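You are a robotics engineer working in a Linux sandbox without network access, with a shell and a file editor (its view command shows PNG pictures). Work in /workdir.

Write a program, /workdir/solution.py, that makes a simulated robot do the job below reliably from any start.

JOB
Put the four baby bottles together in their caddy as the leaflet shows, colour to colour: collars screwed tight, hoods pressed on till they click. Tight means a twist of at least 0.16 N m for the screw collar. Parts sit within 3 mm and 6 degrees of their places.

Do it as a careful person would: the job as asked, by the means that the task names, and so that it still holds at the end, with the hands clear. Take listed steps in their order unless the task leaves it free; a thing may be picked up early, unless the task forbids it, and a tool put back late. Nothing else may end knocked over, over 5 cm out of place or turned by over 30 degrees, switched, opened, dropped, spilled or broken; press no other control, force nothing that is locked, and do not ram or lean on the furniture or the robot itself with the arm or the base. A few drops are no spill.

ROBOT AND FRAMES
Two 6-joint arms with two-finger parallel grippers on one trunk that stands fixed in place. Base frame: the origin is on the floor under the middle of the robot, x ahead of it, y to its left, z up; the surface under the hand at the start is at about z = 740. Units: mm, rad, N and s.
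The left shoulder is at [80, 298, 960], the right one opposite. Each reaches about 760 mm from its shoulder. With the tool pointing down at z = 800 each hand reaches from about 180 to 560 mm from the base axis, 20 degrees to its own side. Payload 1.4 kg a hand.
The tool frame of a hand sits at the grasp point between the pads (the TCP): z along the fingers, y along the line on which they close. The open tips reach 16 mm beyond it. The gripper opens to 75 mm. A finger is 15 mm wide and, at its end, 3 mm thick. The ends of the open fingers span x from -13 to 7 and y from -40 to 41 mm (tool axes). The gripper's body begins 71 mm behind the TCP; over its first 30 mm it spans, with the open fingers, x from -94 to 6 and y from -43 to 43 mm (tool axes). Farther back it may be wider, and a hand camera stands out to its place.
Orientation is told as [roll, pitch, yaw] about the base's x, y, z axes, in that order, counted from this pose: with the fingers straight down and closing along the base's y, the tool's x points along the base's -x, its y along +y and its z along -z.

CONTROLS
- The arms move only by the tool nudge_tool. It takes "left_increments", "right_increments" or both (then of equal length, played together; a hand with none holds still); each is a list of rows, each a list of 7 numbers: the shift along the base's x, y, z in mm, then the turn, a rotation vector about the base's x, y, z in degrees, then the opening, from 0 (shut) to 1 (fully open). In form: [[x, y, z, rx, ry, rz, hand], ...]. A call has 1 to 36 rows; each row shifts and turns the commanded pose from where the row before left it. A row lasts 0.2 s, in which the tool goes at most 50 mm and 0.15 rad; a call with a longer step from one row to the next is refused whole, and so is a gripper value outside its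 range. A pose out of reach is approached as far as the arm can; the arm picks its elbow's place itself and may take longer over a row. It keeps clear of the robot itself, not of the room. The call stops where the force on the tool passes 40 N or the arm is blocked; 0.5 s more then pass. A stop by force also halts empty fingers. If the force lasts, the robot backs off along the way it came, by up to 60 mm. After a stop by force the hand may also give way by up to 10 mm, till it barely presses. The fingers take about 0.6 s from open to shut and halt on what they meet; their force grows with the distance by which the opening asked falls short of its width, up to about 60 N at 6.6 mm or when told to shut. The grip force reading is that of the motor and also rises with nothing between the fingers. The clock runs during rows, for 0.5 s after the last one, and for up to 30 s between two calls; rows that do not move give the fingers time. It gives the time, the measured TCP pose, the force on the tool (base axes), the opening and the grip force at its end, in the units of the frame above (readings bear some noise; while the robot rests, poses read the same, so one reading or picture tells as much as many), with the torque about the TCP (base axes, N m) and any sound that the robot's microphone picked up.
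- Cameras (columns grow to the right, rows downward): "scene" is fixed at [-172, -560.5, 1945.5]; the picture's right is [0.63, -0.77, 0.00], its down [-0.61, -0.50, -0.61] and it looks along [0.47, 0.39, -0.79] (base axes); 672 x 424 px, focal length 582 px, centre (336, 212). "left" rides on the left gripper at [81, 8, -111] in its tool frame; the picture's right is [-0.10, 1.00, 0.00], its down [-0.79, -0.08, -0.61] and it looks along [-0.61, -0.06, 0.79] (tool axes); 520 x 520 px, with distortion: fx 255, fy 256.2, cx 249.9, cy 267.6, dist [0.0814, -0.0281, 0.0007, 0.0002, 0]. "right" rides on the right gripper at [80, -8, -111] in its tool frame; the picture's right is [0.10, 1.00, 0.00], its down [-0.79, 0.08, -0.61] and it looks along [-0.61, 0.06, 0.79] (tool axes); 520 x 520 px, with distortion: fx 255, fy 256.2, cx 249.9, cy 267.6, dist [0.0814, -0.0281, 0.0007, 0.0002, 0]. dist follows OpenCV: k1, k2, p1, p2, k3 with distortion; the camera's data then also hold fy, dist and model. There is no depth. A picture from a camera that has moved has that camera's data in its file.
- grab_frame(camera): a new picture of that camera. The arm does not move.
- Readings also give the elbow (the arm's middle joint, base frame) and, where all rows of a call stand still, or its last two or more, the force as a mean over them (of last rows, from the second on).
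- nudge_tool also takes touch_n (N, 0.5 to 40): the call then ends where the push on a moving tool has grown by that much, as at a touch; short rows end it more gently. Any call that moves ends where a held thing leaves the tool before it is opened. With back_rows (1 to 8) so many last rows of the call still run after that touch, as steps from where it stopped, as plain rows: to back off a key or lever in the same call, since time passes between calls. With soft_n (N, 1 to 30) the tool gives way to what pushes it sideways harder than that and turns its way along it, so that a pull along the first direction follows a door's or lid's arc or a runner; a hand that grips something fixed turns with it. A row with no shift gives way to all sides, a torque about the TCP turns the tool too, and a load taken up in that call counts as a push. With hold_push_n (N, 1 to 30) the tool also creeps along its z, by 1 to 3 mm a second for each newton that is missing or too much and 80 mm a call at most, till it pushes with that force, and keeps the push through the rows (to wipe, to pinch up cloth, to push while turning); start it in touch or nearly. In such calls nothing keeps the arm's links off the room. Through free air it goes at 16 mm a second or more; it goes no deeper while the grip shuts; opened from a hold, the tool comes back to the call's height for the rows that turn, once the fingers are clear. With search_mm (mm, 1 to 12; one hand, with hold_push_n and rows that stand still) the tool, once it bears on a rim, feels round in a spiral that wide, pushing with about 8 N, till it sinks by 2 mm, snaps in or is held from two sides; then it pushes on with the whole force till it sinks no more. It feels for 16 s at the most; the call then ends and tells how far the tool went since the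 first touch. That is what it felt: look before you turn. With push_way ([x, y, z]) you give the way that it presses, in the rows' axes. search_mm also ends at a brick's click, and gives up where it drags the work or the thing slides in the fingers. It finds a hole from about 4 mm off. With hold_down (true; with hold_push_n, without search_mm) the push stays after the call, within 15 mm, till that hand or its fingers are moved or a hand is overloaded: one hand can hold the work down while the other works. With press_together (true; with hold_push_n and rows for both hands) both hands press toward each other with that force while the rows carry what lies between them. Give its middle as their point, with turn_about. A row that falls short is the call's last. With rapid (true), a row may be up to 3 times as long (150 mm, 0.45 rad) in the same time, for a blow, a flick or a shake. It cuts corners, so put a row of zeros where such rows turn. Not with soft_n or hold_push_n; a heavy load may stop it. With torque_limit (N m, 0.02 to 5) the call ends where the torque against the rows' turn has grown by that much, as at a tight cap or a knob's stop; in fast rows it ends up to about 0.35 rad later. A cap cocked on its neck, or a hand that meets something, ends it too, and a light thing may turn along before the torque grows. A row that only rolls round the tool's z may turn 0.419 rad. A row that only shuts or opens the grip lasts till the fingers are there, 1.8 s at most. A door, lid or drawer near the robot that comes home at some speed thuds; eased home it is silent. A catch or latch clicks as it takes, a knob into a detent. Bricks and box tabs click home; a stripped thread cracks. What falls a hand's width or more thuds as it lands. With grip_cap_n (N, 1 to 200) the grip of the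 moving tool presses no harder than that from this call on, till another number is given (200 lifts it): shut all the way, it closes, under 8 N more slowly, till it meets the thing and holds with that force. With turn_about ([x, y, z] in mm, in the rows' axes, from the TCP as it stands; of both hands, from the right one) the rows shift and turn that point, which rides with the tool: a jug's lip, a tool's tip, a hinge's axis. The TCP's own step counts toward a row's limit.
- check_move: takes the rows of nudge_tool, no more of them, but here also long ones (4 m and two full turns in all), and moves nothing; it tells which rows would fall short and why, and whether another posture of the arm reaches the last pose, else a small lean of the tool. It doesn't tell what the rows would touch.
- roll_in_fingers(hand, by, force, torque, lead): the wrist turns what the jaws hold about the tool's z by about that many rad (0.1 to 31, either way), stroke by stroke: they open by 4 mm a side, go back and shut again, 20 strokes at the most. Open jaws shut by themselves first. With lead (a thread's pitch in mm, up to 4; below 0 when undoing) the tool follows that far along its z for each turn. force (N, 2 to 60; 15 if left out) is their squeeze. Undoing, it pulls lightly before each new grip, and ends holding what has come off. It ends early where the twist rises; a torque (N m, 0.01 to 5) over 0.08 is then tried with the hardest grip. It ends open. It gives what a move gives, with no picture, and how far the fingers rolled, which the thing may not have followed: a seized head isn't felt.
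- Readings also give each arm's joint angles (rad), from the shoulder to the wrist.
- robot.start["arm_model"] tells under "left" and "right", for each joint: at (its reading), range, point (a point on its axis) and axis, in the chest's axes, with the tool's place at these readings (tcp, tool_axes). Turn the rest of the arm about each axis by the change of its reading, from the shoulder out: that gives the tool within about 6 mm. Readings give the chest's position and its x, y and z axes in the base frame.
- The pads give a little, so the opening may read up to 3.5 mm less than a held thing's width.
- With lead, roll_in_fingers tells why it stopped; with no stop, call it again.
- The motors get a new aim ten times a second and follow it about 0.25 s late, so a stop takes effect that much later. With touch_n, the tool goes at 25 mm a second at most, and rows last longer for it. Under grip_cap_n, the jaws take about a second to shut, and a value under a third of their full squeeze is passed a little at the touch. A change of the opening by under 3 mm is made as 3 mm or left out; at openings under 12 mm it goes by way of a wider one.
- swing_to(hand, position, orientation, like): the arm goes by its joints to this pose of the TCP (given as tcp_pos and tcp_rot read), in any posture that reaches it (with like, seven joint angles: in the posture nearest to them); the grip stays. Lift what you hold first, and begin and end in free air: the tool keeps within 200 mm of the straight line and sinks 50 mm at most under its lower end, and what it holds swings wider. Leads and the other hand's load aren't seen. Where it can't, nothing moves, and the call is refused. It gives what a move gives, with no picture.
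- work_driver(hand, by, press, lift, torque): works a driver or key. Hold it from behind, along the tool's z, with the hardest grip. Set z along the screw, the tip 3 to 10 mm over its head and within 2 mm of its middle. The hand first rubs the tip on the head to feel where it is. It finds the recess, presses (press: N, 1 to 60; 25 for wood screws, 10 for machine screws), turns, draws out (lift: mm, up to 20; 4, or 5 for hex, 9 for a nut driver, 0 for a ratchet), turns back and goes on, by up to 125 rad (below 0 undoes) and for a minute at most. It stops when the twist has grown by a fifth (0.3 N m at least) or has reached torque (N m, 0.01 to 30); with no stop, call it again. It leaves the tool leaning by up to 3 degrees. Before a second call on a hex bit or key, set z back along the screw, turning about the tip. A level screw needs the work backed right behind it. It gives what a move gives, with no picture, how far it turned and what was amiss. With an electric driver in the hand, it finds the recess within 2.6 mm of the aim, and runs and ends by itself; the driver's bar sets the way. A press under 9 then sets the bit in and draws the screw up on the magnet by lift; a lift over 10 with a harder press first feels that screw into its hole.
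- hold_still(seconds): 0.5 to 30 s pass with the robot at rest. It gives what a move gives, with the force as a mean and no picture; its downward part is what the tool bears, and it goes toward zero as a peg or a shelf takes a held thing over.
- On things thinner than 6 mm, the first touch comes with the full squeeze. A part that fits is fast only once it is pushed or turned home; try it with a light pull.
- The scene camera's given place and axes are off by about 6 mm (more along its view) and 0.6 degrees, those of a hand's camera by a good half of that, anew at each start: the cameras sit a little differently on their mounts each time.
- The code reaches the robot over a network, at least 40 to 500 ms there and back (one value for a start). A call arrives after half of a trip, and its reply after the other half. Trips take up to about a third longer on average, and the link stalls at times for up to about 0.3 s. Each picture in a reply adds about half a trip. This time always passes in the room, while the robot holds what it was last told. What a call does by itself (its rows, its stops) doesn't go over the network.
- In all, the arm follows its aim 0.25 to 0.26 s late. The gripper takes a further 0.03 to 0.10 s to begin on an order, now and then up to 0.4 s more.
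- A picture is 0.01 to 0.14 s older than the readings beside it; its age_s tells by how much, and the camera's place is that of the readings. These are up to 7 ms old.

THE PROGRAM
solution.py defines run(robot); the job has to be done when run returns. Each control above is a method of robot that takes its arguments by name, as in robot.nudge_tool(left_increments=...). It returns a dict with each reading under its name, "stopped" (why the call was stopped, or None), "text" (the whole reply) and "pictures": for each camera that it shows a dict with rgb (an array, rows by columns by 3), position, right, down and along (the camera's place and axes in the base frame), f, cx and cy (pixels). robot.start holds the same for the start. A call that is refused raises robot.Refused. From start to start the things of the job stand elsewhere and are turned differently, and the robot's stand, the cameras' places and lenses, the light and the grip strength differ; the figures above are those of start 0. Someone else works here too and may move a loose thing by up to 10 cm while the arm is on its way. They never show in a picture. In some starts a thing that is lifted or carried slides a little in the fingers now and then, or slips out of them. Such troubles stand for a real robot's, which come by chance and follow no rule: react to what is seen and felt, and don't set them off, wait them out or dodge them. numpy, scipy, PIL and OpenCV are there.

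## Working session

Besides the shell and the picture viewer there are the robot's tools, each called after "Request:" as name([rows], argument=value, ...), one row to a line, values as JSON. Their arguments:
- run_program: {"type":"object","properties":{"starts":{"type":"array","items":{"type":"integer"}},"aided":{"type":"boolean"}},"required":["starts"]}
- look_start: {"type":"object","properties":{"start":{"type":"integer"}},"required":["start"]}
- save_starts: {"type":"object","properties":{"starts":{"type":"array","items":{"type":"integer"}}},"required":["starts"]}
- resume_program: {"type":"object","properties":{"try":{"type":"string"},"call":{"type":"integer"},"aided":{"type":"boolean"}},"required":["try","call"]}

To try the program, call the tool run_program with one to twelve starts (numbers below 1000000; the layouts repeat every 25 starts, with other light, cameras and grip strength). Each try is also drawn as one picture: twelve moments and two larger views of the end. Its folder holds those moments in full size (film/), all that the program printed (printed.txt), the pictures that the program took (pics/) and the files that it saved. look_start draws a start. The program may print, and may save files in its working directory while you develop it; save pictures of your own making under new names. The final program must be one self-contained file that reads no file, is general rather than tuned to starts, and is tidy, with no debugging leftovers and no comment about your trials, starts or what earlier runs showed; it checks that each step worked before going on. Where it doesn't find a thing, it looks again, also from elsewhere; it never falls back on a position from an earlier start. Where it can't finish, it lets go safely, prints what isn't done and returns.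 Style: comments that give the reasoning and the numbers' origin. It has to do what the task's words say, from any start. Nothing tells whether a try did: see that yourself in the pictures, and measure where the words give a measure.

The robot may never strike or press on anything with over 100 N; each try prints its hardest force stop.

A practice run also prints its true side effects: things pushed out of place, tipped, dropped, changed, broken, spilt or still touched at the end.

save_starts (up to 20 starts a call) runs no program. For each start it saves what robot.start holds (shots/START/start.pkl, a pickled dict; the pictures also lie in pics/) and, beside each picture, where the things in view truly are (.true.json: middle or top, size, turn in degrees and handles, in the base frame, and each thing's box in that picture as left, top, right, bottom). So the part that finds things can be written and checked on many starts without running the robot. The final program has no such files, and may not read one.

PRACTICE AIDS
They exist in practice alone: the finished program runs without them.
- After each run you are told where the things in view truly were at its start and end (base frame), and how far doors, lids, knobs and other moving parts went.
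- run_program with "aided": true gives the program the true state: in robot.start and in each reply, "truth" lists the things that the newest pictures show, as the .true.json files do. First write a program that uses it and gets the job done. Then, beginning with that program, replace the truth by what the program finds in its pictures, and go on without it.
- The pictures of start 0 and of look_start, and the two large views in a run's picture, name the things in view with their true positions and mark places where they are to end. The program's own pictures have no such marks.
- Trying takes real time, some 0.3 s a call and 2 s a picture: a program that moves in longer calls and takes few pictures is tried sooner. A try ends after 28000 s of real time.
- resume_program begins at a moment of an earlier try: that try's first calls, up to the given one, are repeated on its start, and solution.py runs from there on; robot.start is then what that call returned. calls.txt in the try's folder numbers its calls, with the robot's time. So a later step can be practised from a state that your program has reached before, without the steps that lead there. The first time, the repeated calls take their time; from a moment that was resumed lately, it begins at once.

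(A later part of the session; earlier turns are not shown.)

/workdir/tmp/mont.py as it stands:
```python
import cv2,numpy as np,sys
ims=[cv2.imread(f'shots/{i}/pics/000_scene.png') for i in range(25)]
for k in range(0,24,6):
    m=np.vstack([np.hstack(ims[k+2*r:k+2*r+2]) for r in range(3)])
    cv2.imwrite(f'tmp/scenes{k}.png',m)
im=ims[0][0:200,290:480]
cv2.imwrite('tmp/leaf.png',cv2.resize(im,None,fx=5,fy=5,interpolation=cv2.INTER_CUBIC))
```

```bash
cd /workdir; cat src/4_room.py src/6_plan.py
```

```text
# --------------------------------------------------------------------------- free space

CELL, CORNER, CELLS = 2.5, np.array([100.0, -720.0]), (340, 576)
CORNERS = np.array([(-1, -1, 0), (1, -1, 0), (1, 1, 0), (-1, 1, 0)])
# Half length, half width and height, measured in pictures: the caddy's base, the rack's frame and its foot.
PLATE, RACK, RACK_FOOT = np.array([(168, 40, 8), (116, 23, 80), (116, 33, 5)])


def cells_of(points):
    """Row and column of the top-down grid for points in the room."""
    index = np.rint((points[..., :2] - CORNER) / CELL).astype(int)
    return np.clip(index[..., 0], 0, CELLS[0] - 1), np.clip(index[..., 1], 0, CELLS[1] - 1)


def footprint(points, canvas=None, value=1):
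    canvas = np.zeros(CELLS, np.uint8) if canvas is None else canvas
    fill(canvas, ((points[..., :2] - CORNER) / CELL).reshape(-1, 2)[:, ::-1], value)
    return canvas


def distance_to(mask):
    return np.minimum(cv2.distanceTransform(1 - mask.astype(np.uint8), cv2.DIST_L2, 5), 1000) * CELL


def widened(mask, margin):
    """The mask grown by a margin in mm, or shrunk by a negative one."""
    return distance_to(mask) <= margin if margin > 0 else distance_to(mask == 0) > -margin


def caddy_pose(cups):
    """The caddy's middle and heading (its x runs along the cups), from the cups' positions."""
    way = (np.arange(4) - 1.5) @ cups
    return pose(about(2, np.arctan2(way[1], way[0])), np.r_[cups.mean(0)[:2], TABLE])


def plate_of(caddy):
    return apply(caddy, CORNERS * PLATE)


def rings_of(layers, position, axis, count=16):
    """For each solid of a body, the points of its profile's circles."""
    angles = np.linspace(0, 2 * np.pi, count, endpoint=False)
    for solid in solids_of(layers, position, axis):
        radius, height = solid.profile[1:-1].T[..., None]
        yield apply(solid.pose, np.stack([radius * np.cos(angles), radius * np.sin(angles), height + 0 * angles], -1))


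class Ground:
    """The white things on the table that are no parts: the drying rack and the leaflet's board.

    A cell is clear of them once bare wood has been seen through it, at the table's level or at
    the level of the rack's top.
    """

    def __init__(self):
        self.points = np.stack(np.meshgrid(*(CORNER[i] + CELL * np.arange(CELLS[i]) for i in (0, 1)), indexing="ij"), -1)
        self.wood, self.pale = np.zeros((2, 2) + CELLS, bool)
        self.plates = np.zeros(CELLS, np.uint8)     # wherever the caddy's white base has stood
        self.table = np.ones(CELLS, bool)
        self.rack = np.eye(4)                       # its pose; under the robot till it is seen

    def carve(self, view, camera, solids):
        covered = view.blank()
        for solid in solids:
            solid.paint(view, covered)
        usable = 1 - grow(covered, 3)
        wood, pale = (1 - grow(1 - view.wood, 1)) & usable, view.pale & usable
        for level, height in enumerate((3, RACK[2] - 8)):
            rows, columns = np.nonzero(self.table & ~self.wood[0] & ~self.wood[level])
            points = apply(inverse(camera), np.c_[self.points[rows, columns], np.full(len(rows), TABLE + height)])
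            pixels = view.project(points)
            seen = view.shows(pixels) & (points[:, 2] > 30) & (norm(points) < 650)
            x, y = np.rint(pixels[seen]).astype(int).T
            self.wood[level, rows[seen], columns[seen]] |= wood[y, x] > 0
            self.pale[level, rows[seen], columns[seen]] |= pale[y, x] > 0

    def outline_table(self):
        _, labels, stats, _ = cv2.connectedComponentsWithStats(widened(self.wood[0], -15).astype(np.uint8))
        self.table = widened(footprint(self.points[labels == 1 + stats[1:, cv2.CC_STAT_AREA].argmax()]), 5)

    def heights(self):
        white = self.pale[0] & ~self.wood[0] & self.table & ~widened(self.plates, 8)
        solid = widened(widened(white, 8), -8)
        # Only the board is over 110 mm across.  It faces the robot and leans back by some 40 degrees.
        board = solid & widened(widened(solid, -55), 80)
        depth = np.cumsum(widened(board, 3), 0) * CELL
        heights = (np.minimum(24 * np.ceil(1.5 * depth / 24), 240) * (depth > 0)).astype(np.uint8)
        frame = widened(widened(white & ~self.wood[1] & ~board, -7), 7)
        if frame.any():
            self.fit_rack(frame, ~self.wood[0])
            for box in RACK_FOOT, RACK:
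                footprint(apply(self.rack, CORNERS * box), heights, int(box[2]))
        return heights

    def fit_rack(self, frame, foot):
        """Lay the rack over the cells that its frame and its foot may cover.  What sticks out is left aside."""
        _, labels, stats, _ = cv2.connectedComponentsWithStats(widened(frame, 8).astype(np.uint8))
        inside = frame & (labels == 1 + stats[1:, cv2.CC_STAT_AREA].argmax())
        for _ in range(6):
            points = self.points[inside]
            way = np.linalg.eigh(np.cov(points.T))[1][:, 1]
            self.rack = pose(about(2, np.arctan2(way[1], way[0])), np.r_[points.mean(0), TABLE])
            inside = foot & (footprint(apply(self.rack, CORNERS * (RACK_FOOT + 4))) > 0)

    def off_rack(self, points):
        """The shortest level shifts from the rack's frame to these points."""
        own = apply(inverse(self.rack), points) * (1, 1, 0)
        return (own - own.clip(-RACK, RACK)) @ self.rack[:3, :3].T


def hand_points(side, width):
    """Points over the hand's surface (tool axes), the fingers' first, and how many those are."""
    fingers = []
    for z in (16, 8, 0, -11, -23, -37, -52, -67):
        back, thick = -7.5 - .645 * (16 - z), np.interp(z, (-67, -52, -15, 16), (23, 22, 6, 3))
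        for sign in (-1, 1):
            fingers += [(x, sign * (width / 2 + thick), z) for x in np.linspace(back, 7.5, 3 if z > -30 else 4)]
            fingers += [(x, sign * width / 2, z) for x in (back, 7.5)]
    body = [(x, y, z) for x in (-94, -69, -44, -19, 6) for y in (-43, -14, 14, 43) for z in (-71, -101)]
    wrist = [(-44 + r * np.cos(a), r * np.sin(a), z) for r, z in ((36, -130), (42, -160), (42, -195))
             for a in np.arange(8) * np.pi / 4]
    camera = apply(MOUNT[side], np.array([(x, y, z) for x in (-21, 0, 21) for y in (-21, 21) for z in (1, -24)], float))
    return np.vstack([fingers, body, wrist, camera, [(45, 0, -125), (15, 0, -125)]]), len(fingers)


def wrist_points(side, postures):
    """Points over the two motors behind the wrist's centre and the end of the forearm."""
    _, axes, points = chain(side, postures)
    x, y = SIDE[side] * axes[..., 4, :], axes[..., 3, :]
    motors = [(a, b, c) for a in (38, 69, 100) for b in (-30, 0, 30) for c in (-30, 30)]
    motors += [(a, b, c) for a in (-30, 40) for b in (-36, 36) for c in (44, 74, 104)]
    back = unit(points[..., 2, :] - points[..., 3, :])
    forearm = [(a, b, 32) for a in (40, 80, 120) for b in (-32, 0, 32)]
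    return np.concatenate([apply(pose(np.stack([x, y, cross(x, y)], -1), points[..., 4, :]), np.array(motors, float)),
                           apply(pose(np.stack([back, y, cross(y, back)], -1), points[..., 3, :]), np.array(forearm, float))], -2)


class Room:
    """The distance to the nearest obstacle, up to FAR, for any point over the table."""

    FAR, LAYER = 30, 3.0

    def __init__(self, world, fixed, bodies, caddy, shunned):
        self.world, self.shunned = world, shunned
        pieces = [(np.array([(x, y) for x in (0, 135) for y in (-190, 190)]), 220)]     # the robot's trunk
        if caddy is not None:
            pieces.append((plate_of(caddy), PLATE[2]))
        for body in bodies:
            for rings in rings_of(body.layers, body.position, body.axis):
                pieces += [(pair, pair[..., 2].max() - TABLE) for pair in map(np.vstack, zip(rings, rings[1:]))]
        drawn = np.zeros(CELLS, np.uint8)
        for points, top in sorted(pieces, key=lambda piece: piece[1]):
            footprint(points, drawn, int(np.clip(4 * round(top / 4), 4, 252)))
        self.heights = np.maximum(fixed, drawn)
        levels = np.flatnonzero(np.bincount(self.heights.ravel()))[1:]
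        beside = [np.minimum(distance_to(self.heights >= level), self.FAR).astype(np.uint8) for level in levels]
        self.field = np.full((int((240 + self.FAR) / self.LAYER) + 2,) + CELLS, self.FAR, np.uint8)
        for index, layer in enumerate(self.field):
            for level, distance in zip(levels, beside):
                above = max(index * self.LAYER - level, 0)
                if above < self.FAR:
                    np.minimum(layer, cv2.LUT(distance, np.hypot(np.arange(256), above).clip(0, 255).astype(np.uint8)), layer)
                if above == 0:
                    break

    def distance(self, points):
        layer = np.clip(np.rint((points[..., 2] - TABLE) / self.LAYER).astype(int), 0, len(self.field) - 1)
        return self.field[(layer, *cells_of(points))].astype(float)

    def clearance(self, side, postures, width, load=None):
        """The least distance from the hand, its load and the wrist to anything, in each posture."""
        points, fingers = hand_points(side, width)
        points = apply(self.world.tool(side, postures), points if load is None else np.vstack([points, load]))
        errors = self.world.errors[side]
        wrist = apply(self.world.ends(side, errors)[0], wrist_points(side, postures + self.world.rough_error(errors)))
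        points = np.concatenate([points, wrist], -2)
        height = points[..., 2] - TABLE
        height[..., :fingers] *= 4                  # the fingers have to work 3 mm over the table
        least = np.minimum(self.distance(points), height).min(-1)
        # The robot keeps five balls round the hand out of a box round its stand (fitted to check_move's
        # answers).  It goes by its aim, which lies up to 9 mm from the readings.
        core = apply(chain(side, postures)[0], np.array([(0, 0, 0), (-44, 0, -85), (-90, 0, -85), (80, 0, -110), -WRIST]))
        barred = norm(np.maximum(abs(core) - (165, 406, 848), 0)) < np.add((15, 75, 46, 18, 40), 9)
        return np.where(barred.any(-1), -1, least)

# --------------------------------------------------------------------------- grips and plans

class Grip:
    """A way to take a part: the fingers close square to its axis, and may lean and spin about it.

    `height` is where the pads' lowest corner comes on the part.  `leans` (degrees) is the range of
    the angle between the fingers and the axis; above 0 the camera's side goes down.  Under -48 the
    finger's wide back would come lower than its tip.  `width` is the opening that the grip reads,
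    and `soft` the width at rest of a part that gives in it.  Outside `span` the held part lies in the
    hand's shadow or mirrors the room.
    """

    def __init__(self, height, leans, opening, width, force, depth=8.0, fits=True, soft=None, span=WHOLE):
        self.height, self.opening, self.width, self.force = height, opening, width, force
        self.fits, self.soft, self.span = fits, soft, span
        self.depth = depth                          # the axis crosses the pads so far past the TCP
        self.leans = np.radians(np.concatenate([np.arange(a, b + 1, 6) for a, b in zip(leans[::2], leans[1::2])]))

    def tools(self, position, axis, spins):
        """The tool's poses for all leans (rows) and spins (columns)."""
        rotation = about(1, -self.leans) @ DOWN
        level = self.height + (16 - self.depth) * abs(np.cos(self.leans)) + 7.5 * abs(np.sin(self.leans))
        own = pose(rotation, level[:, None] * UP - self.depth * rotation[..., 2])
        return along(position, axis) @ pose(about(2, spins), np.zeros(3)) @ own[:, None]


# The further grips of the vent (its tube) and the teat (its nipple) serve only to fetch them.
GRIPS = {"bottle": [Grip(55, (-48, 78), 75, 52.8, 25)],
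         "vent": [Grip(2.7, (-48, 84), 36, 23.4, 15), Grip(-28, (-132, -78), 21, 8.5, 15, 11, fits=False),
                  Grip(-46, (-126, -48, 84, 126), 22, 8.5, 15, 11, fits=False)],
         "teat": [Grip(4.5, (-48, 66), 52, 29, 7, soft=33.8, span=(-1, 16)), Grip(26, (30, 72), 34, 9, 8, 10, fits=False, soft=12.0)],
         "collar": [Grip(3, (-48, 60), 72, 52.5, 25)],
         "hood": [Grip(5, (-48, 66), 72, 50.5, 15, soft=54.7, span=(-1, 36))]}
SPINS = np.radians(np.arange(0, 360, 7.5))
STANDOFF = 60.0                                     # from here the fingers are clear of any part that they will take
RELAY = 3.0                                         # what it costs to set a part down on the way


class Choices:
    """All ways for one arm to take one grip at one place, with what each costs (inf: impossible).

    `shifts` are further places, relative to this one, that the hand has to get to with the part.
    """

    def __init__(self, world, room, side, grip, position, axis, shifts=(), spins=SPINS):
        self.side, self.grip = side, grip
        self.tools = grip.tools(position, axis, spins)
        self.q = world.joints(side, self.tools)
        self.cost = np.full(self.tools.shape[:2], np.inf)
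        self.back = np.zeros(self.tools.shape[:2] + (3,))
        index = np.nonzero((margins(self.q) > 0).all(-1))
        if not len(index[0]):
            return
        tools = self.tools[index]

        def strain(tools, ease=0):
            """Near a joint's end the arm cannot correct its aim, and near things it must not err."""
            postures = world.joints(side, tools)
            left = margins(postures)
            elbow, rest = left[:, 2], np.delete(left, 2, 1).min(1)
            clear = room.clearance(side, np.nan_to_num(postures), grip.opening)
            cost = (np.maximum(.6 - elbow, 0) / .3) ** 2 + (np.maximum(.2 - rest, 0) / .15) ** 2
            cost += (np.maximum(12 + ease - clear, 0) / 5) ** 2
            return np.where((elbow > .2) & (rest > .05) & (clear >= 3), cost, np.inf)

        cost = np.max([strain(shifted(tools, shift)) for shift in [np.zeros(3), *shifts]], 0)
        keep = np.isfinite(cost)
        index, tools, cost = tuple(i[keep] for i in index), tools[keep], cost[keep]
        # The hand comes and goes along its fingers, where the camera keeps the part in view, or else upright.
        backs = np.array([unit(UP / 2 - tools[:, :3, 2]), UP + 0 * tools[:, :3, 2]]) * STANDOFF
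        extra = np.array([np.maximum(strain(shifted(tools, back / 2)), strain(shifted(tools, back))) for back in backs])
        extra[1] += .8
        self.back[index] = backs[extra.argmin(0), np.arange(len(tools))]
        eyes = apply(shifted(tools, self.back[index] / 2), MOUNT[side][None, :3, 3])
        view = room.distance(eyes + np.linspace(.15, .75, 7)[:, None] * (position + 10 * UP - eyes)).min(1)
        self.cost[index] = (np.maximum(cost, extra.min(0)) + 1.2 * (view < 4) + .08 * self.q[index][:, 5] ** 2
                            + .5 * np.arccos(-tools[:, 2, 2].clip(-1, 1)) ** 2
                            + grip.fits * .4 * (grip.leans[index[0]] - .25) ** 2)
        for tool in room.shunned:
            distance, angle = gap(tools, tool)
            self.cost[index] += 4 * (distance < 30) * np.maximum(1 - angle / .8, 0)


class Station:
    """A place where a part is, or could be put, with the cheapest way there for each arm, grip and lean."""

    def __init__(self, world, room, kind, position, axis, shifts, base=None):
        self.position, self.axis, self.shifts = position, axis, shifts
        self.base = base                            # the cup or bottle, if this is a seat
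        self.choices = [Choices(world, room, side, grip, position, axis, shifts) for side in SIDE for grip in GRIPS[kind]]
        self.options = [(choices, lean) for choices in self.choices for lean in range(len(choices.cost))]
        # Leaning by more than 66 degrees, the hand has its camera too low to see a seat.
        self.cost = np.concatenate([np.where(not base or c.grip.fits & (c.grip.leans < 1.2), c.cost.min(1), np.inf)
                                    for c in self.choices])

    def best(self, option):
        """The tool's pose, and the shift that takes it clear of the part."""
        choices, lean = self.options[option]
        spin = choices.cost[lean].argmin()
        return choices.tools[lean, spin], choices.back[lean, spin]


class Hop:
    """Taking a part at one station and putting it down at another, in one grip."""

    def __init__(self, body, source, target):
        self.body, self.source, self.target = body, source, target
        self.option = (source.cost + target.cost).argmin()
        choices, _ = source.options[self.option]
        self.side, self.grip = choices.side, choices.grip
        self.take, self.put = source.best(self.option), target.best(self.option)


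def cheapest(source, target, stops):
    """The cost of the best way with up to two stops, and the station that it goes to first."""
    cost, first = (source.cost + target.cost).min(), target
    if stops:
        costs = np.array([stop.cost for stop in stops])
        onward = (costs + target.cost).min(1) + RELAY
        onward = np.minimum(onward, ((costs[:, None] + costs).min(2) + onward).min(1) + RELAY)
        total = (costs + source.cost).min(1) + onward
        if total.min() < cost:
            cost, first = total.min(), stops[total.argmin()]
    return cost, first


def aimed(tool, inside, position, axis):
    """The pose nearest to `tool` in which a part, lying in the hand as `inside`, is at this place."""
    rotation = turn(swing(tool[:3, :3] @ inside[1], axis)) @ tool[:3, :3]
    return pose(rotation, position - rotation @ inside[0])


class Load:
    """A part in the hand, and how it lies there (tool axes)."""

    def __init__(self, body, hop, tool):
        self.body, self.grip, self.option = body, hop.grip, hop.option
        position, axis = body.in_view(tool)
        self.inside = self.anchor = position * (1, 0, 1), unit(axis * (1, 0, 1))   # the fingers centre it

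    def in_view(self, mount, inside=None):
        position, axis = inside or self.inside
        return (position - mount[:3, 3]) @ mount[:3, :3], axis @ mount[:3, :3]

    def fitted(self, view, mount, others, looseness, reach):
        """The sighting and the pose that it gives, if the part may have slid along the pads and pivoted between them."""
        (position, axis), into = self.anchor, both(mount[:3, :3].T)
        lever = carried(position - (0, 0, self.grip.depth))
        covariance = lever @ np.diag(np.square([looseness, .4, looseness, .015, .035 * looseness, .015])) @ lever.T
        guess = self.in_view(mount, self.anchor)
        sighting = sight(view, self.body.layers, *guess, others, into @ covariance @ into.T, reach, self.grip.span)
        if not sighting:
            return None, None
        sighting.blur(.2, .01)
        rows = sighting.rows @ into
        change = covariance @ rows.T @ np.linalg.solve(rows @ covariance @ rows.T + np.eye(5), sighting.misfit(*guess))
        return sighting, (position + change[:3], turn(change[3:]) @ axis)

    def check(self, view, mount, width, others):
        """Measure how the part lies in the hand.  False if it is not seen there.

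        Shadows and a view from end on allow many poses, so a slide has to fit much better than none.
        """
        if self.grip.soft:                          # the pads give about 1.3 mm
            view = view.squeezed(mount, min(1, (width + 1.3) / self.grip.soft))
        still, here = self.fitted(view, mount, others, 1, 6)
        slid, there = self.fitted(view, mount, others, 3.5, 12)
        if slid and slid.count > 30 and slid.support > max(.75, still.support + .2 if still else 0):
            self.inside = self.anchor = there
        elif still:
            self.inside = here
        else:
            return False
        return True
```

```bash
cd /workdir; cat src/5_arm.py; cat wrap.py
```

```text
# --------------------------------------------------------------------------- moving an arm

# Measured by pressing on the table: each joint is a spring (N m per rad) that stays short of
# its aim by a band of friction (rad).  A call stops as blocked at 0.175 rad off the aim.
STIFFNESS = np.array([80.0, 80, 80, 10, 10, 10])
FRICTION = np.array([2.7, 7.5, 4.5, 4.0, 4.2, 4.0]) / 1000
MOST_BEND = .157
# An aim that rocks ever less leaves each joint in the middle of its band.  The first swing goes up.
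ROCKING = np.outer([2.2, -1.9, 1.6, -1.3, 1, -.7, 0], FRICTION * (1, -1, 1, -1, 1, 1))
OPEN = 75.0


class Trouble(Exception):
    """A step did not work out; the job looks at what is there and plans anew."""


def bend(side, q, press):
    """How far past q the joints have to aim for the tool to press down with this force."""
    return -levers(side, q)[..., 2, :] / 1000 * press / STIFFNESS


def most_press(side, q):
    with np.errstate(divide="ignore"):
        return ((MOST_BEND - FRICTION) / abs(bend(side, q, 1.0))).min(-1)


def margins(q):
    """How far each joint is from the end of its range; below 0 where there is no posture."""
    return np.nan_to_num(np.minimum(q - LOW, HIGH - q), nan=-1)


def between(start, goal, count):
    shares = np.arange(1, count + 1)[:, None] / count
    return pose(turn(shares * turn_of(goal[:3, :3] @ start[:3, :3].T)) @ start[:3, :3],
                start[:3, 3] + shares * (goal[:3, 3] - start[:3, 3]))


def gap(a, b):
    """The distance and the angle between poses."""
    return norm(a[..., :3, 3] - b[..., :3, 3]), norm(turn_of(a[..., :3, :3] @ np.swapaxes(b[..., :3, :3], -1, -2)))


class Arm:
    """One arm, moved in true coordinates as the map has them."""

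    def __init__(self, robot, side, world, snapped):
        self.robot, self.side, self.world, self.snapped = robot, side, world, snapped
        self.handled = None                         # the kind and colour of the part that it went for last
        self.read(robot.start)
        self.aim, self.aim_known = self.q, False    # the posture that the motors are asked for
        self.sag, self.pushed = np.zeros(6), np.zeros(6)
        self.opening, self.load, self.parked = OPEN, None, False
        self.back = None                            # the way out, while the fingers are round something

    def read(self, reply):
        self.q = np.delete(np.array(reply[self.side + "_joint angles"], float), 2)
        self.width = reply[self.side + "_grip_width"]
        self.listen(reply)

    def listen(self, reply):
        if any("heard" in line and "snap" in line for line in reply["text"].splitlines()):
            self.snapped.add(self.handled)

    @property
    def tool(self):
        return self.world.tool(self.side, self.q)

    def play(self, aims, **options):
        """Send the motors through these postures, one to a row.  Gives why it stopped, if it did."""
        aims = np.clip(aims, LOW + (.01, .01, .13, .01, .01, .01), HIGH - .01)
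        steps = [self.aim]
        for aim in aims:                            # a row goes 50 mm and 0.15 rad at the most
            distance, angle = gap(*chain(self.side, np.array([steps[-1], aim]))[0])
            steps += list(np.linspace(steps[-1], aim, 2 + int(max(distance / 45, angle / .135)))[1:])
        tools = chain(self.side, np.array(steps))[0]
        turns = turn_of(tools[1:, :3, :3] @ np.swapaxes(tools[:-1, :3, :3], 1, 2))
        rows = np.c_[np.diff(tools[:, :3, 3], axis=0), np.degrees(turns), np.full(len(turns), self.opening / OPEN)]
        self.parked = False
        for first in range(0, len(rows), 36):
            reply = self.robot.nudge_tool(**{self.side + "_increments": rows[first:first + 36].tolist()}, **options)
            self.read(reply)
            if reply["stopped"] or "out of reach" in reply["text"]:
                # The robot then aims at where the hand is, and no longer where the rows left it.
                self.aim, self.aim_known, self.pushed = self.q, False, np.zeros(6)
                return reply["stopped"] or "out of reach"
            self.aim = steps[min(first + 36, len(rows))]
        return None

    def follow(self, path, press=0.0, **options):
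        """Make the joints read along a path, pressing down with `press` (a number, or one for each step)."""
        goal, slack, aims = self.q, self.aim - self.q - self.pushed, []
        for q, force in zip(path, np.broadcast_to(press, len(path))):
            moving = abs(q - goal) > .0016          # one step of the joints' encoders
            slack = np.where(moving, self.sag + FRICTION * np.sign(q - goal), slack)
            goal, self.pushed = np.where(moving, q, goal), bend(self.side, q, force)
            aims.append(goal + slack + self.pushed)
        return self.play(aims, **options)

    def joints(self, tools):
        path = np.array([self.world.joints(self.side, tool) for tool in tools])
        if (margins(path) < (.01, .01, .12, .01, .01, .01)).any():
            raise Trouble("a place is out of reach")
        return path

    def must(self, stop):
        if stop:
            raise Trouble(f"the {self.side} arm stopped: {stop}")

    def straight(self, goal, step):
        """The postures on a straight way to a pose, `step` mm to a row."""
        distance, angle = gap(self.tool, goal)
        return self.joints(between(self.tool, goal, 1 + int(max(distance / step, angle / .06))))

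    def line(self, goal, step=10.0):
        self.must(self.follow(self.straight(goal, step)))

    def near(self, goal, sideways, height):
        error = self.tool[:3, 3] - goal[:3, 3]
        return norm(error[:2]) < sideways and abs(error[2]) < height and gap(self.tool, goal)[1] < .015

    def settle(self, goal, sideways=1.3, height=1.3, step=8.0):
        """Go to a pose through free air, and try again till the readings agree.  Each try scatters by 0.6 mm."""
        before = np.inf
        for _ in range(5):
            if self.near(goal, sideways, height):
                break
            path = self.straight(goal, step)
            self.must(self.play(np.vstack([path, path[-1] + ROCKING]) + self.sag))
            error = gap(self.tool, goal)[0]
            if error > max(7, .8 * before):         # in free air each try halves the error
                self.sag = np.zeros(6)
                self.relax()
                self.must("something is in the way")
            before = error
            sag = self.sag + .5 * (path[-1] - self.q)
            self.sag = np.clip(sag, -.02, .02)
            if (sag != self.sag).any():             # more than any sag: the aim is not where it was thought to be
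                self.aim, self.aim_known = self.aim - (sag - self.sag), False

    def leave(self):
        """Draw the fingers off what they are round, as far as the arm can."""
        back, self.back = self.back, None
        if back is None:
            return
        shifts = np.array([.05, .12, .22, .35, .5, .67, .84, 1])[:, None] * back + 2 * UP
        path = np.array([self.world.joints(self.side, tool) for tool in shifted(self.tool, shifts)])
        path = path[np.cumprod((margins(path) > (.01, .01, .12, .01, .01, .01)).all(1)) > 0]
        if len(path):
            self.follow(path)

    def relax(self):
        """Take the strain out of the arm, so that it does not jump when the fingers open."""
        self.pushed = np.zeros(6)
        self.play([self.q + self.sag])

    def open(self, width):
        self.opening = min(width, OPEN)
        self.play([self.aim])

    def shut(self, force):
        self.opening = 0.0
        self.play([self.aim], grip_cap_n=force)

    def find_aim(self):
        """Rows are steps from the last aim, which is only roughly known at the start and after a stop."""
        tool = chain(self.side, self.q)[0]
        try:
            self.read(self.robot.swing_to(
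                hand=self.side, position=tool[:3, 3].tolist(), like=np.insert(self.q, 2, 0).tolist(),
                orientation=Rotation.from_matrix(tool[:3, :3] @ DOWN).as_euler("xyz").tolist()))
        except self.robot.Refused:
            return
        self.aim, self.aim_known, self.sag = solve_chain(self.side, tool), True, np.zeros(6)

    def route(self, goal, room):
        """Postures from here to the goal: up, across and down, as low as the room allows."""
        load = self.load.body.points(self.load.inside) if self.load else np.zeros((0, 3))
        width = max(self.width, self.opening)
        points = np.vstack([hand_points(self.side, width)[0], load])
        ends = np.array([self.q, goal])
        lowest = apply(self.world.tool(self.side, ends), points)[..., 2].min(1) - TABLE
        best, best_lack = None, np.inf
        for level in (0, 70, 105, 135, 165, 195, 225, 255, 290):
            corners = [ends[0], *(raised(q, max(0, level - low)) for q, low in zip(ends, lowest)), ends[1]]
            path = np.vstack([np.linspace(a, b, 2 + int(abs(b - a).max() / .015)) for a, b in zip(corners, corners[1:])])
            tools = self.world.tool(self.side, path)
            clear = room.clearance(self.side, path, width, load)
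            distance, angle = gap(tools[1:], tools[:-1])
            way = np.r_[0, np.cumsum(np.maximum(distance, 290 * np.maximum(angle, abs(np.diff(path, axis=0)).max(1))))]
            # 25 mm from everything, but for the two ends, which may lie nearer to things.
            wanted = np.minimum.reduce([np.full(len(way), 25), clear[0] - 3 + way / 8, clear[-1] - 3 + (way[-1] - way) / 8])
            lack = (wanted - clear).max()
            if lack < best_lack - 2:
                best, best_lack = (path, way), lack
            if lack <= 0:
                break
        path, way = best
        marks = [0.0]                               # 34 mm to a row, easing in and out
        while marks[-1] < way[-1]:
            marks.append(marks[-1] + min(34, 10 + .6 * marks[-1], 5 + .4 * (way[-1] - marks[-1])))
        return np.stack([np.interp(marks[1:] or marks, way, column) for column in path.T], 1)

    def travel(self, goal, room):
        """Go through free air to a posture."""
        self.must(self.follow(self.route(goal, room)))
        if not self.aim_known:
            self.find_aim()

    def park(self, room):
        """Wait high up at the arm's own side, out of the other's way."""
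        if not self.parked:
            self.opening = OPEN
            self.travel(np.array([-.87, .05, 1.7, 1.25, np.pi / 2, 0]), room)
            self.parked = True



# =========================================================================== development only
import pickle, time, functools, os, sys, traceback
np.set_printoptions(precision=1, suppress=True, linewidth=200)
cv2.setNumThreads(1)
NM = {'baby bottle': 'bottle', 'vent tube': 'vent', 'teat': 'teat', 'screw collar': 'collar', 'bottle hood': 'hood'}
class Proxy:
    def __init__(s, robot, n=0):
        s.robot, s.n, s.start, s.Refused, s.clock, s.truth, s.wait = robot, n, robot.start, robot.Refused, robot.start['clock'], None, 0
        s.log = open('log.txt', 'w', buffering=1)
    def __getattr__(s, name):
        def call(**k):
            t = time.time()
            r = getattr(s.robot, name)(**k)
            s.wait += time.time() - t
            s.n += 1
            s.clock = r.get('clock', s.clock)
            if 'truth' in r and name == 'grab_frame': s.truth = r['truth']
            if name != 'grab_frame': s.last = r
            extra = [l for l in r['text'].split('\n') if 'heard' in l or 'reach' in l]
            if r.get('stopped') or extra: L('  !!', r.get('stopped'), extra)
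            return r
        return call
def L(*a):
    print(f'{P.n:4d} {P.clock:6.0f}', *a, file=P.log)
def truths(tr):
    out = []
    for t in tr or []:
        c = np.array(t['centre'], float); y = np.radians(t['yaw'])
        if 'caddy' in t['name']: out += [('cup', np.r_[c[:2] + (k - 1.5) * 82 * np.array([np.cos(y), np.sin(y)]), 740], 0) for k in range(4)]
        elif t['name'] in NM:
            k = NM[t['name']]; a = np.radians(t['tilt']); a = np.array([np.sin(a) * np.sin(y), -np.sin(a) * np.cos(y), np.cos(a)])
            out.append((k, c + a * {'vent': 32.3, 'bottle': -50, 'teat': -20, 'collar': -9, 'hood': -24}[k], t['tilt']))
    return out
def tr(kind, pos):
    c = [t for t in truths(P.truth) if t[0] == kind]
    if not c: return ''
    t = min(c, key=lambda t: norm(t[1] - pos))
    return f'true-est {t[1] - pos} tilt {t[2]}' if norm(t[1] - pos) < 120 else ''
def B(b): return f'{b.colour} {b.kind} {b.position} t{np.degrees(np.arccos(b.axis[2].clip(-1, 1))):.0f} s{b.seen}{"a" * b.askew}'
def hook(cls, name, before=None, after=None):
    f = getattr(cls, name)
    @functools.wraps(f)
    def g(s, *a, **k):
        if before: before(s, *a, **k)
        r = f(s, *a, **k)
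        if after: after(s, r, *a, **k)
        return r
    setattr(cls, name, g)
FOCUS = []
def after_look(s, view, arm, astray=None):
    w = s.world; n = sum(b.last == w.looks for b in w.bodies); t = f'  look {arm.side[0]} n{n}'
    if arm.load:
        l = arm.load; l.position, l.axis = l.inside; p = apply(arm.tool, l.position[None])[0]
        for b in FOCUS:
            if b in w.bodies:
                cam, mo = w.camera(arm.side, arm.q); R_ = w.relative(arm.side, cam, mo, b, p)[:3]; R_ = cam[:3, :3] @ R_; t += f' sig {np.sqrt(np.diag(R_ @ w.covariance @ R_.T))}'
        t += f' load {"ok" if l.ok else "UNSEEN"} in {l.position} a{np.degrees(np.arctan2(l.axis[0], -l.axis[2])):.1f} w{arm.width} at {p} {tr(l.body.kind, p)} {" ".join(DBG[-2:])}'
    for b in FOCUS:
        t += f' | {"+" if s.sees(b) else "-" if b in w.bodies else "X"}{B(b)} {tr(b.kind, b.position)}'
    L(t)
    f = 1.5; im = cv2.resize(np.clip(view.image * 1.2, 0, 255).astype(np.uint8)[:, :, ::-1], None, fx=f, fy=f, interpolation=cv2.INTER_CUBIC)
    cam = w.camera(arm.side, arm.q)[0]; A = {b: S for b, S in w.ahead(view, cam).items()}
    if arm.load: A[arm.load] = solids_of(arm.load.body.layers, *arm.load.in_view(w.mounts[arm.side]))
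    al = [x for S in A.values() for x in S]
    for b, S in A.items():
        for x in S:
            if x.colour and x.middle[2] < 330:
                for p in view.project(open_outline(view, x, al)[0])[::2]:
                    cv2.circle(im, tuple(((p + .5) * f).astype(int)), 1, (255, 255, 255) if (b.ok if b is arm.load else b.last == w.looks) else (0, 0, 255), -1)
    cv2.putText(im, str(P.n), (5, 20), 0, .7, (0, 255, 255), 2)
    cv2.imwrite(f'v{P.n:04d}.jpg', im, [cv2.IMWRITE_JPEG_QUALITY, 80])
    QLOG.write(repr((P.n, arm.side, arm.q.tolist(), arm.width)) + '\n')
def focus(*b): FOCUS[:] = [x for x in b if x]
def save(s, name):
    rob = s.robot; s.robot = None
    for a in s.arms.values(): a.robot = None
    lenses = s.lenses; s.lenses = {}
    import copy, gzip
    for k, v in lenses.items():
        v = s.lenses[k] = copy.copy(v); v.masks = v.soft = v.pale = v.wood = None; v.image = np.zeros(v.image.shape[:2] + (0,))
    pts = s.ground.points; s.ground.points = None
    class Pk(pickle.Pickler):
        def persistent_id(_, o):
            if isinstance(o, type) and globals().get(o.__name__) is o and o.__name__ != 'Rotation': return o.__name__
            if isinstance(o, Grip):
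                for k, v in GRIPS.items():
                    if o in v: return (k, v.index(o))
    try:
        with gzip.open(name, 'wb', 1) as f: Pk(f).dump(plain(s))
    except Exception as e: L('save failed', e)
    s.robot, s.lenses, s.ground.points = rob, lenses, pts
    for a in s.arms.values(): a.robot = rob
def plain(s):
    # objects -> nested dicts, so that no class has to be importable
    memo = {}
    def go(o):
        if isinstance(o, (Job, Map, Ground, Arm, Body, View, Load)):
            if id(o) not in memo:
                memo[id(o)] = d = {'__c': type(o).__name__}; d.update({k: go(v) for k, v in vars(o).items()})
            return memo[id(o)]
        if isinstance(o, dict): return {k: go(v) for k, v in o.items()}
        if isinstance(o, list): return [go(v) for v in o]
        return o
    return go(s)
def restore(name, robot=None):
    import gzip
    class Up(pickle.Unpickler):
        def persistent_load(_, k): return GRIPS[k[0]][k[1]]
    memo = {}
    def go(o):
        if isinstance(o, dict) and '__c' in o:
            if id(o) not in memo:
                c = globals()[o['__c']]; memo[id(o)] = x = c.__new__(c)
                if c is Body: x.__init__(o['kind'], o['colour'], o['position'], o['axis'])
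                if c is Job and robot: x.__init__(robot)
                vars(x).update({k: go(v) for k, v in o.items() if k != '__c'})
            return memo[id(o)]
        if isinstance(o, dict): return {k: go(v) for k, v in o.items()}
        if isinstance(o, list): return [go(v) for v in o]
        return o
    s = go(Up(gzip.open(name)).load()); s.robot = robot; s.ground.points = Ground().points
    for a in s.arms.values(): a.robot = robot; a.snapped = vars(s).setdefault("snapped", set()); vars(a).setdefault("handled", None)
    vars(s.ground).setdefault("rack", np.eye(4))
    for c, b in vars(s).pop('stacks', {}).items(): s.world.remove(s.cups[c]); s.cups[c] = b; b.layers.append(('cup', c, -8.0))
    return s
def ck(s, *a):
    save(s, f'ck{P.n:04d}.pk'); L('==', *a, f'real {time.time() - T0:.0f} wait {P.wait:.0f}')
def lean(hop): return np.degrees(hop.source.options[hop.option][0].grip.leans[hop.source.options[hop.option][1]]).round()
DBG = []
def install():
    hook(Load, 'fitted', after=lambda s, r, *a: DBG.append(f'{r[0].support:.2f}/{r[0].count}' if r[0] else '-'))
    hook(Load, 'check', after=lambda s, r, *a: setattr(s, 'ok', r))
    hook(Bench, 'look', after=after_look)
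    hook(Bench, 'approach', lambda s, arm, body, tool, back: (focus(body), L(' approach', arm.side, B(body), 'q', (100 * s.world.joints(arm.side, tool)).round())))
    hook(Bench, 'take', lambda s, arm, hop: L(' take grip', hop.grip.height, 'lean', lean(hop), 'cost', hop.source.cost[hop.option].round(1), hop.target.cost[hop.option].round(1), 'seat' if hop.target.base else 'RELAY', hop.target.position), lambda s, r, *a: focus())
    hook(Bench, 'put', lambda s, arm, st, tool, back: (focus(st.base), L(' put q', (100 * s.world.joints(arm.side, tool)).round())))
    hook(Map, 'add', after=lambda s, r, b, c: b.seen and FOCUS.append(b))
    hook(Arm, 'shut', after=lambda s, r, f: L('  shut', s.width, P.last[s.side + '_gripper_force']))
    hook(Arm, 'settle', lambda s, *a, **k: setattr(P, 'n0', P.n), lambda s, r, goal, *a, **k: P.n > P.n0 + 2 and L('  settle', P.n - P.n0, 'off', s.tool[:3, 3] - goal[:3, 3]))
    hook(Arm, 'line', after=lambda s, r, *a, **k: s.load and FOCUS and L('  line', apply(s.tool, s.load.inside[0][None])[0] - (FOCUS[0].position + SEATS[s.load.body.kind][0] * UP), 'w', s.width))
    hook(Job, 'twist', after=lambda s, r, arm, collar, st, **k: L('  twist', r, k, B(collar), tr('collar', collar.position)))
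    hook(Arm, 'follow', after=lambda s, r, path, press=0, **k: np.any(press) and L('  press', np.max(press), len(path), 'F', P.last[s.side + '_force'], 'M', P.last[s.side + '_moment'], 'tcp', s.tool[:3, 3], 'w', s.width))
    hook(Bench, 'search', lambda s, *a, **k: (focus(), L(' search')))
    hook(Bench, 'inspect', lambda s, p, *a: L(' inspect', p))
    hook(Job, 'make_room', lambda s, b, *a: L(' make_room', B(b)))
    hook(Bench, 'set_aside', lambda s, b, *a: L(' set_aside', B(b)))
    hook(Job, 'fit', lambda s, kind: ck(s, 'fit', kind))
    hook(Job, 'bring_caddy', lambda s: ck(s, 'caddy', s.caddy()[:2, 3], [round(min(norm((c.position - x)[:2]) for x in SHOULDER.values())) for c in s.cups.values()]))
    hook(Job, 'find_all', lambda s: ck(s, 'find_all', len(s.world.bodies)), lambda s, r: L('found', {k: len(s.loose(k)) for k in STEPS}, len(s.world.bodies)))
    hook(Job, 'seated', after=lambda s, r, b, c: L(' seated', r, b.position - s.cups[c].position, B(b)))
    hook(Job, 'stroke', after=lambda s, r, *a: L(' stroke', r.side, 'lean', np.degrees(BAND.leans[r.lean]).round(), 'deg', 4 * len(r.spins) - 4, 'N', r.press))
    ALOG = open('a.txt', 'w', buffering=1)
    hook(Arm, 'play', after=lambda s, r, aims, **k: ALOG.write(repr((P.n, s.side, len(aims), s.aim.round(5).tolist(), s.q.tolist(), s.sag.round(5).tolist(), bool(s.pushed.any()), bool(r), np.round(aims[-2] if len(aims) > 1 else aims[-1], 5).tolist())) + '\n'))
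    hook(Trouble, '__init__', lambda s, *a: L('TROUBLE', *a))
plain_run = run
def run(robot):
    global P, T0, QLOG
    T0 = time.time(); QLOG = open('q.txt', 'w', buffering=1)
    pick = None
    if RESUME and robot.start['clock'] > 1:
        def off(f):
            j = restore(f)
            return sum(norm(a.q - np.delete(np.array(robot.start[k + '_joint angles']), 2)) for k, a in j.arms.items())
        pick = min(('/workdir/runs/%s/ck%04d.pk' % (r.split(':')[0], int(r.split(':')[1])) for r in RESUME.split(',')), key=off)
    P = Proxy(robot, int(pick[-7:-3]) if pick else 0); install()
    if pick:
        job = restore(pick, P); Job.survey = lambda s: None; Job.__new__ = lambda c, *a: job; Job.__init__ = lambda *a: None
        if job.cups: Job.find_all = lambda s: True
        if any(job.done.values()): Job.bring_caddy = lambda s: True
    if UNTIL:
        f = Job.fit
        def fit(s, kind):
            if kind == UNTIL: raise KeyboardInterrupt
            return f(s, kind)
        Job.fit = fit
    try: plain_run(P)
    except KeyboardInterrupt: pass
    except Exception: traceback.print_exc(file=P.log); print(traceback.format_exc()[-600:])
    L('END'); print('END calls', P.n, 'clock', round(P.clock), 'real', round(time.time() - T0), 'wait', round(P.wait))
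```

```bash
cd /workdir; cat src/1_base.py; cat rp.py; cat lg; cat mont.py
```

```text
"""Put four baby bottles together in their caddy, in the leaflet's order.

The leaflet's steps are: bottles into the cups of their colour, then vents, teats,
collars (screwed tight) and hoods (pressed till they click).

The arms' readings are off by millimetres and degrees, so everything is found with the
hand cameras.  Every part is a solid of revolution whose outline is fitted in each
picture, and one Kalman filter learns from these fits both where the parts are and how
the readings err.  A planner picks the arm and the grip for each part and sets a part
down on the way where no single grip serves both ends.

Units: mm, rad, N, N m.  A pose is a 4 x 4 matrix.
"""
import copy
from collections import namedtuple

import cv2
import numpy as np
from scipy import ndimage
from scipy.optimize import least_squares, linear_sum_assignment
from scipy.spatial.transform import Rotation

# --------------------------------------------------------------------------- the things

TABLE = 740.0
UP = np.array([0.0, 0.0, 1.0])
COLOURS = ("teal", "pink", "yellow", "purple")      # in the order of the caddy's cups

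# Hue (degrees) from, to; saturation from, to; least value.  The bands hold after a white
# balance on the grey gripper.  The wooden top lies at hue 20 to 31, just under the teats.
BANDS = {"teal": (160, 194, .35, 1, .10), "pink": (325, 357, .22, .7, .2),
         "yellow": (41, 60, .56, 1, .15), "purple": (250, 295, .25, 1, .12),
         "blue": (200, 226, .33, 1, .15), "tan": (32.5, 42, .33, .62, .3)}

# Outlines as (radius, height over the face that the part sits on), measured in calibrated pictures.
# "bottle" is the coloured sleeve and "clear" the see-through rest, which only hides things.
PROFILES = {kind: np.array([(0, points[0][1]), *points, (0, points[-1][1])], float) for kind, points in {
    "cup": [(32, 6.8), (32.1, 31.7)],
    "bottle": [(24.4, 0), (27.1, 2.8), (27.3, 54)],
    "clear": [(26.3, 54), (26.3, 77), (21.5, 85), (21.5, 100)],
    "vent": [(2.5, -76.1), (4.6, -72.5), (4.8, -7.6), (15, -5.8), (17.6, -.1), (20.3, 0), (20.5, 2.2),
             (12.8, 2.2), (11.2, 11.4)],
    "teat": [(20.1, .5), (20.6, 1.5), (16, 3), (16.9, 10.1), (14.8, 17.2), (10.6, 21.6), (6.6, 26),
             (5.9, 30.1), (6.4, 34.5), (4.7, 38.3), (1.9, 39.5)],
    "collar": [(27.4, 0), (27.3, 9.5), (24.6, 12), (24, 17.3)],
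    "hood": [(27.4, 0), (27.5, 10.2), (26.2, 22), (24, 35.7), (18.8, 47.4)]}.items()}
# Circles inside an outline where the colour ends: the two rims of a hole, the sleeve's top.
RIMS = {"cup": [(29.3, 29.9), (28.8, 6.9)], "collar": [(17.2, 17.8), (17.2, 16.5)], "bottle": [(26.3, 53.8)]}
RADIUS = {kind: profile[:, 0].max() for kind, profile in PROFILES.items()}
HEIGHT = {kind: profile[-1, 1] for kind, profile in PROFILES.items()}
HEIGHT["bottle"] = HEIGHT["clear"]

# How a part can lie about: its axis' angle from the vertical (degrees), and the height of
# that face's middle over the table.  A vent lies on its flange and tip, or hangs in the rack.
RESTS = {"cup": [(0, 0)], "bottle": [(0, 0)], "vent": [(78, 20), (0, 85.5)], "teat": [(0, 0)],
         "collar": [(0, 0)], "hood": [(0, 0)]}
# For each kind: the height of its seat over the cup's foot (a bottle) or the bottle's (the rest);
# the rise from which it goes straight down; the rise just short of the first touch; and the rise
# at which it is let go.  A squeezed teat is too narrow for the vent's knob, and slides home once free.
Seat = namedtuple("Seat", "height rise near release")
SEATS = {"bottle": Seat(8.0, 37, 29, -.5), "vent": Seat(100.0, 91, 11, -.5), "teat": Seat(101.5, 24, 11.5, 11.5),
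         "collar": Seat(95.0, 57, 12, -.5), "hood": Seat(102.0, 50, 9, -.5)}
KINDS = {"blue": ("vent",), "tan": ("teat",), **{c: ("cup", "bottle", "collar", "hood") for c in COLOURS}}
WORK_AREA = np.array([(190.0, -680.0), (900.0, 680.0)])     # as far as any hand can get


# --------------------------------------------------------------------------- geometry

def unit(v):
    return v / np.maximum(np.linalg.norm(v, axis=-1, keepdims=True), 1e-12)


def norm(v):
    return np.linalg.norm(v, axis=-1)


def cross(a, b):
    """np.cross without its overhead, which would rule the time of the outline fits."""
    return a[..., [1, 2, 0]] * b[..., [2, 0, 1]] - a[..., [2, 0, 1]] * b[..., [1, 2, 0]]


def turn(vector):
    return Rotation.from_rotvec(vector).as_matrix()


def turn_of(matrix):
    return Rotation.from_matrix(matrix).as_rotvec()


def about(axis, angle):
    """Rotation matrices about x, y or z (axis 0, 1, 2) for one angle or an array of them."""
    i, j = (axis + 1) % 3, (axis + 2) % 3
    matrix = np.zeros(np.shape(angle) + (3, 3))
    matrix[..., axis, axis] = 1
    matrix[..., i, i] = matrix[..., j, j] = np.cos(angle)
    matrix[..., j, i] = np.sin(angle)
    matrix[..., i, j] = -np.sin(angle)
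    return matrix


def swing(a, b):
    """The least rotation vector that takes direction a to direction b."""
    normal = cross(a, b)
    return unit(normal) * np.arctan2(norm(normal), a @ b)


def pose(rotation, position):
    result = np.zeros(np.broadcast_shapes(np.shape(rotation)[:-2], np.shape(position)[:-1]) + (4, 4))
    result[..., :3, :3], result[..., :3, 3], result[..., 3, 3] = rotation, position, 1
    return result


def shifted(poses, shift):
    return pose(poses[..., :3, :3], poses[..., :3, 3] + shift)


def along(position, axis):
    """A pose at this position whose z is the axis."""
    x = unit(cross(np.array([0.0, 1, 0] if abs(axis[1]) < .9 else [1.0, 0, 0]), axis))
    return pose(np.c_[x, cross(axis, x), axis], position)


def apply(poses, points):
    return points @ np.swapaxes(poses[..., :3, :3], -1, -2) + poses[..., None, :3, 3]


inverse = np.linalg.inv

# --------------------------------------------------------------------------- kinematics

# Lengths and ranges are those of robot.start["arm_model"]; its third joint is fixed.
SIDE = {"left": 1, "right": -1}
SHOULDER = {side: np.array([60.0, 300.0 * sign, 960.0]) for side, sign in SIDE.items()}
UPPER_ARM, FOREARM, STRAIGHT = 264.0, np.hypot(245, 60), np.arctan2(60, 245)
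WRIST = np.array([44.0, 0.0, 166.3])                # from the wrist's centre to the TCP, tool axes
LOW = np.array([-2.583, -1.536, STRAIGHT, -1.536, .035, -2.059])
HIGH = np.array([3.019, 2.059, 3.054, 1.536, 3.107, 2.059])
DOWN = np.diag([-1.0, 1.0, -1.0])                   # the tool with its fingers straight down


def chain(side, q):
    """The tool's pose for joint angles q (one set or many), with each joint's axis and a point on it."""
    sign, q = SIDE[side], np.moveaxis(q, -1, 0)
    rotation = about(2, -sign * q[0])
    place = SHOULDER[side] + 0 * rotation[..., 2]
    axes, points = [-sign * rotation[..., 2]], [place]
    for link, angle in (((20, 0, 0), q[1]), ((0, 0, 264), q[2] - np.pi / 2), ((245, 0, 60), q[3] - np.pi / 2)):
        place = place + rotation @ link
        axes.append(rotation[..., 1])
        points.append(place)
        rotation = rotation @ about(1, angle)
    place = place + rotation @ (0, 0, -74)
    rotation = rotation @ about(0, sign * (q[4] - np.pi / 2))
    axes += [sign * rotation[..., 0], sign * rotation[..., 2]]
    rotation = rotation @ about(2, sign * q[5]) @ DOWN
    return pose(rotation, place + rotation @ WRIST), np.stack(axes, -2), np.stack(points + [place, place], -2)


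def fold(out, up):
    """Shoulder and elbow angles that put the forearm's end so far out and up; nan where too far."""
    span = np.hypot(out, up)
    with np.errstate(invalid="ignore"):
        return (np.arctan2(out, up) - np.arccos((UPPER_ARM ** 2 + span ** 2 - FOREARM ** 2) / (2 * UPPER_ARM * span)),
                np.pi + STRAIGHT - np.arccos((UPPER_ARM ** 2 + FOREARM ** 2 - span ** 2) / (2 * UPPER_ARM * FOREARM)))


def solve_chain(side, poses):
    """Joint angles for one tool pose or many (elbow up); nan where the arm is too short."""
    sign = SIDE[side]
    wrist = poses[..., :3, 3] - poses[..., :3, :3] @ WRIST - SHOULDER[side]
    heading = np.arctan2(wrist[..., 1], wrist[..., 0])
    m = about(2, -heading) @ poses[..., :3, :3] @ DOWN
    pitch = np.arctan2(m[..., 0, 2], m[..., 2, 2])
    q1, q2 = fold(norm(wrist[..., :2]) - 20 + 74 * np.sin(pitch), wrist[..., 2] + 74 * np.cos(pitch))
    return np.stack([-sign * heading, q1, q2, pitch - q1 - q2 + np.pi,
                     np.pi / 2 - sign * np.arcsin(np.clip(m[..., 1, 2], -1, 1)),
                     sign * np.arctan2(m[..., 1, 0], m[..., 1, 1])], -1)


def levers(side, q, point=None):
    """The Jacobian: how a point riding on the tool (mm) and the tool (rad) move with each joint."""
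    tool, axes, points = chain(side, q)
    point = tool[..., None, :3, 3] if point is None else point
    return np.swapaxes(np.concatenate([cross(axes, point - points), axes], -1), -1, -2)


def raised(q, height):
    """The posture with the hand so much higher, drawn in or leant out where the arm has to."""
    fore = q[1] + q[2] - STRAIGHT
    out = UPPER_ARM * np.sin(q[1]) + FOREARM * np.sin(fore)
    up = UPPER_ARM * np.cos(q[1]) + FOREARM * np.cos(fore)
    longest = max(np.hypot(out, up), UPPER_ARM + FOREARM - 12)
    q1, q2 = fold(min(out, np.sqrt(longest ** 2 - (up + height) ** 2)), up + height)
    return np.array([q[0], q1, q2, min(q[1] + q[2] + q[3] - q1 - q2, max(q[3], HIGH[3] - .05)), q[4], q[5]])

import sys,glob,json,time;sys.path.insert(0,'/workdir')
import devmain as M
from devmain import *
np.set_printoptions(precision=2,suppress=True,linewidth=170)
def rd(r):return glob.glob('/workdir/runs/'+r)[0]
def job(r,n):
    return restore(max(f for f in glob.glob(rd(r)+'/ck*.pk') if int(f[-7:-3])<=n))
def picfile(d,n):
    G=[int(l.split()[0]) for l in open(d+'/calls.txt') if 'grab_frame' in l]
    F=sorted((f for f in glob.glob(d+'/pics/*.png') if not f.split('/')[-1].startswith('000_')),key=lambda f:int(f.split('/')[-1].split('_')[0]))
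    return F[G.index(n)-len(G)]
def shot(r,n,j=None):
    d=rd(r);Q={q[0]:q for q in map(eval,open(d+'/q.txt'))};_,h,q,w=Q[n][:4]
    f=picfile(d,n);p=json.load(open(f[:-3]+'json'));p['rgb']=cv2.imread(f)[:,:,::-1];v=View(p)
    if j:v.hide_fingers(j.world.mounts[h],w)
    return h,np.array(q),w,v
def looks(r):return [q[0] for q in map(eval,open(rd(r)+'/q.txt'))]
def zoom(v,S,al=None,f=4,half=70,reach=3):
    c=v.project(S[0].middle[None])[0];al=al or S
    A=np.array([[f,0,f*(half-c[0])],[0,f,f*(half-c[1])]],np.float32)
    im=cv2.warpAffine(np.clip(v.image*1.2,0,255).astype(np.uint8)[:,:,::-1],A,(2*half*f,2*half*f),flags=cv2.INTER_CUBIC)
    for s in S:
        if s.colour:
            p,n=open_outline(v,s,al)
            if not len(p):continue
            o,_=find_edges(v,s.colour,p,n,reach)
            for x,e in zip(v.project(p),o):cv2.circle(im,tuple(np.rint(A@np.r_[x,1]).astype(int)),1,(0,0,255) if e!=e else (255,255,255) if abs(e)<1.1 else (0,255,255),-1)
    return im
def show(ims,n=3):
    ims=list(ims)
    while len(ims)%n:ims.append(ims[0]*0)
    cv2.imwrite('/workdir/tmp/a.png',np.vstack([np.hstack(ims[i:i+n]) for i in range(0,len(ims),n)]))
#!/bin/bash
# lg RUN [from] [to] [pattern]
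awk -v a=${2:-0} -v b=${3:-99999} '($1+0>=a && $1+0<=b) || $1!~/^[0-9]+$/' /workdir/runs/$1/log.txt | grep -E "${4:-.}" | sed -E 's/ +/ /g; s/\[ /[/g; s/ \]/]/g; s/true-est/T/g' | cut -c1-${W:-230}
import sys,cv2,glob,numpy as np
# mont.py RUN cols n1 n2 ... (annotated looks; suffix r = raw picture)
d=glob.glob('/workdir/runs/'+sys.argv[1])[0];n=int(sys.argv[2]);ims=[]
for f in sys.argv[3:]:
    if f.endswith('r'):
        from rp import picfile;g=picfile(d,int(f[:-1]));im=cv2.resize(cv2.convertScaleAbs(cv2.imread(g)[:348],alpha=1.2),(780,522),interpolation=cv2.INTER_CUBIC)
    else: im=cv2.imread(d+'/v%04d.jpg'%int(f))
    if n>2: im=cv2.resize(im,None,fx=2/n,fy=2/n,interpolation=cv2.INTER_AREA)
    ims.append(im)
while len(ims)%n:ims.append(ims[0]*0)
cv2.imwrite('/workdir/tmp/a.png',np.vstack([np.hstack(ims[i:i+n]) for i in range(0,len(ims),n)]))
```

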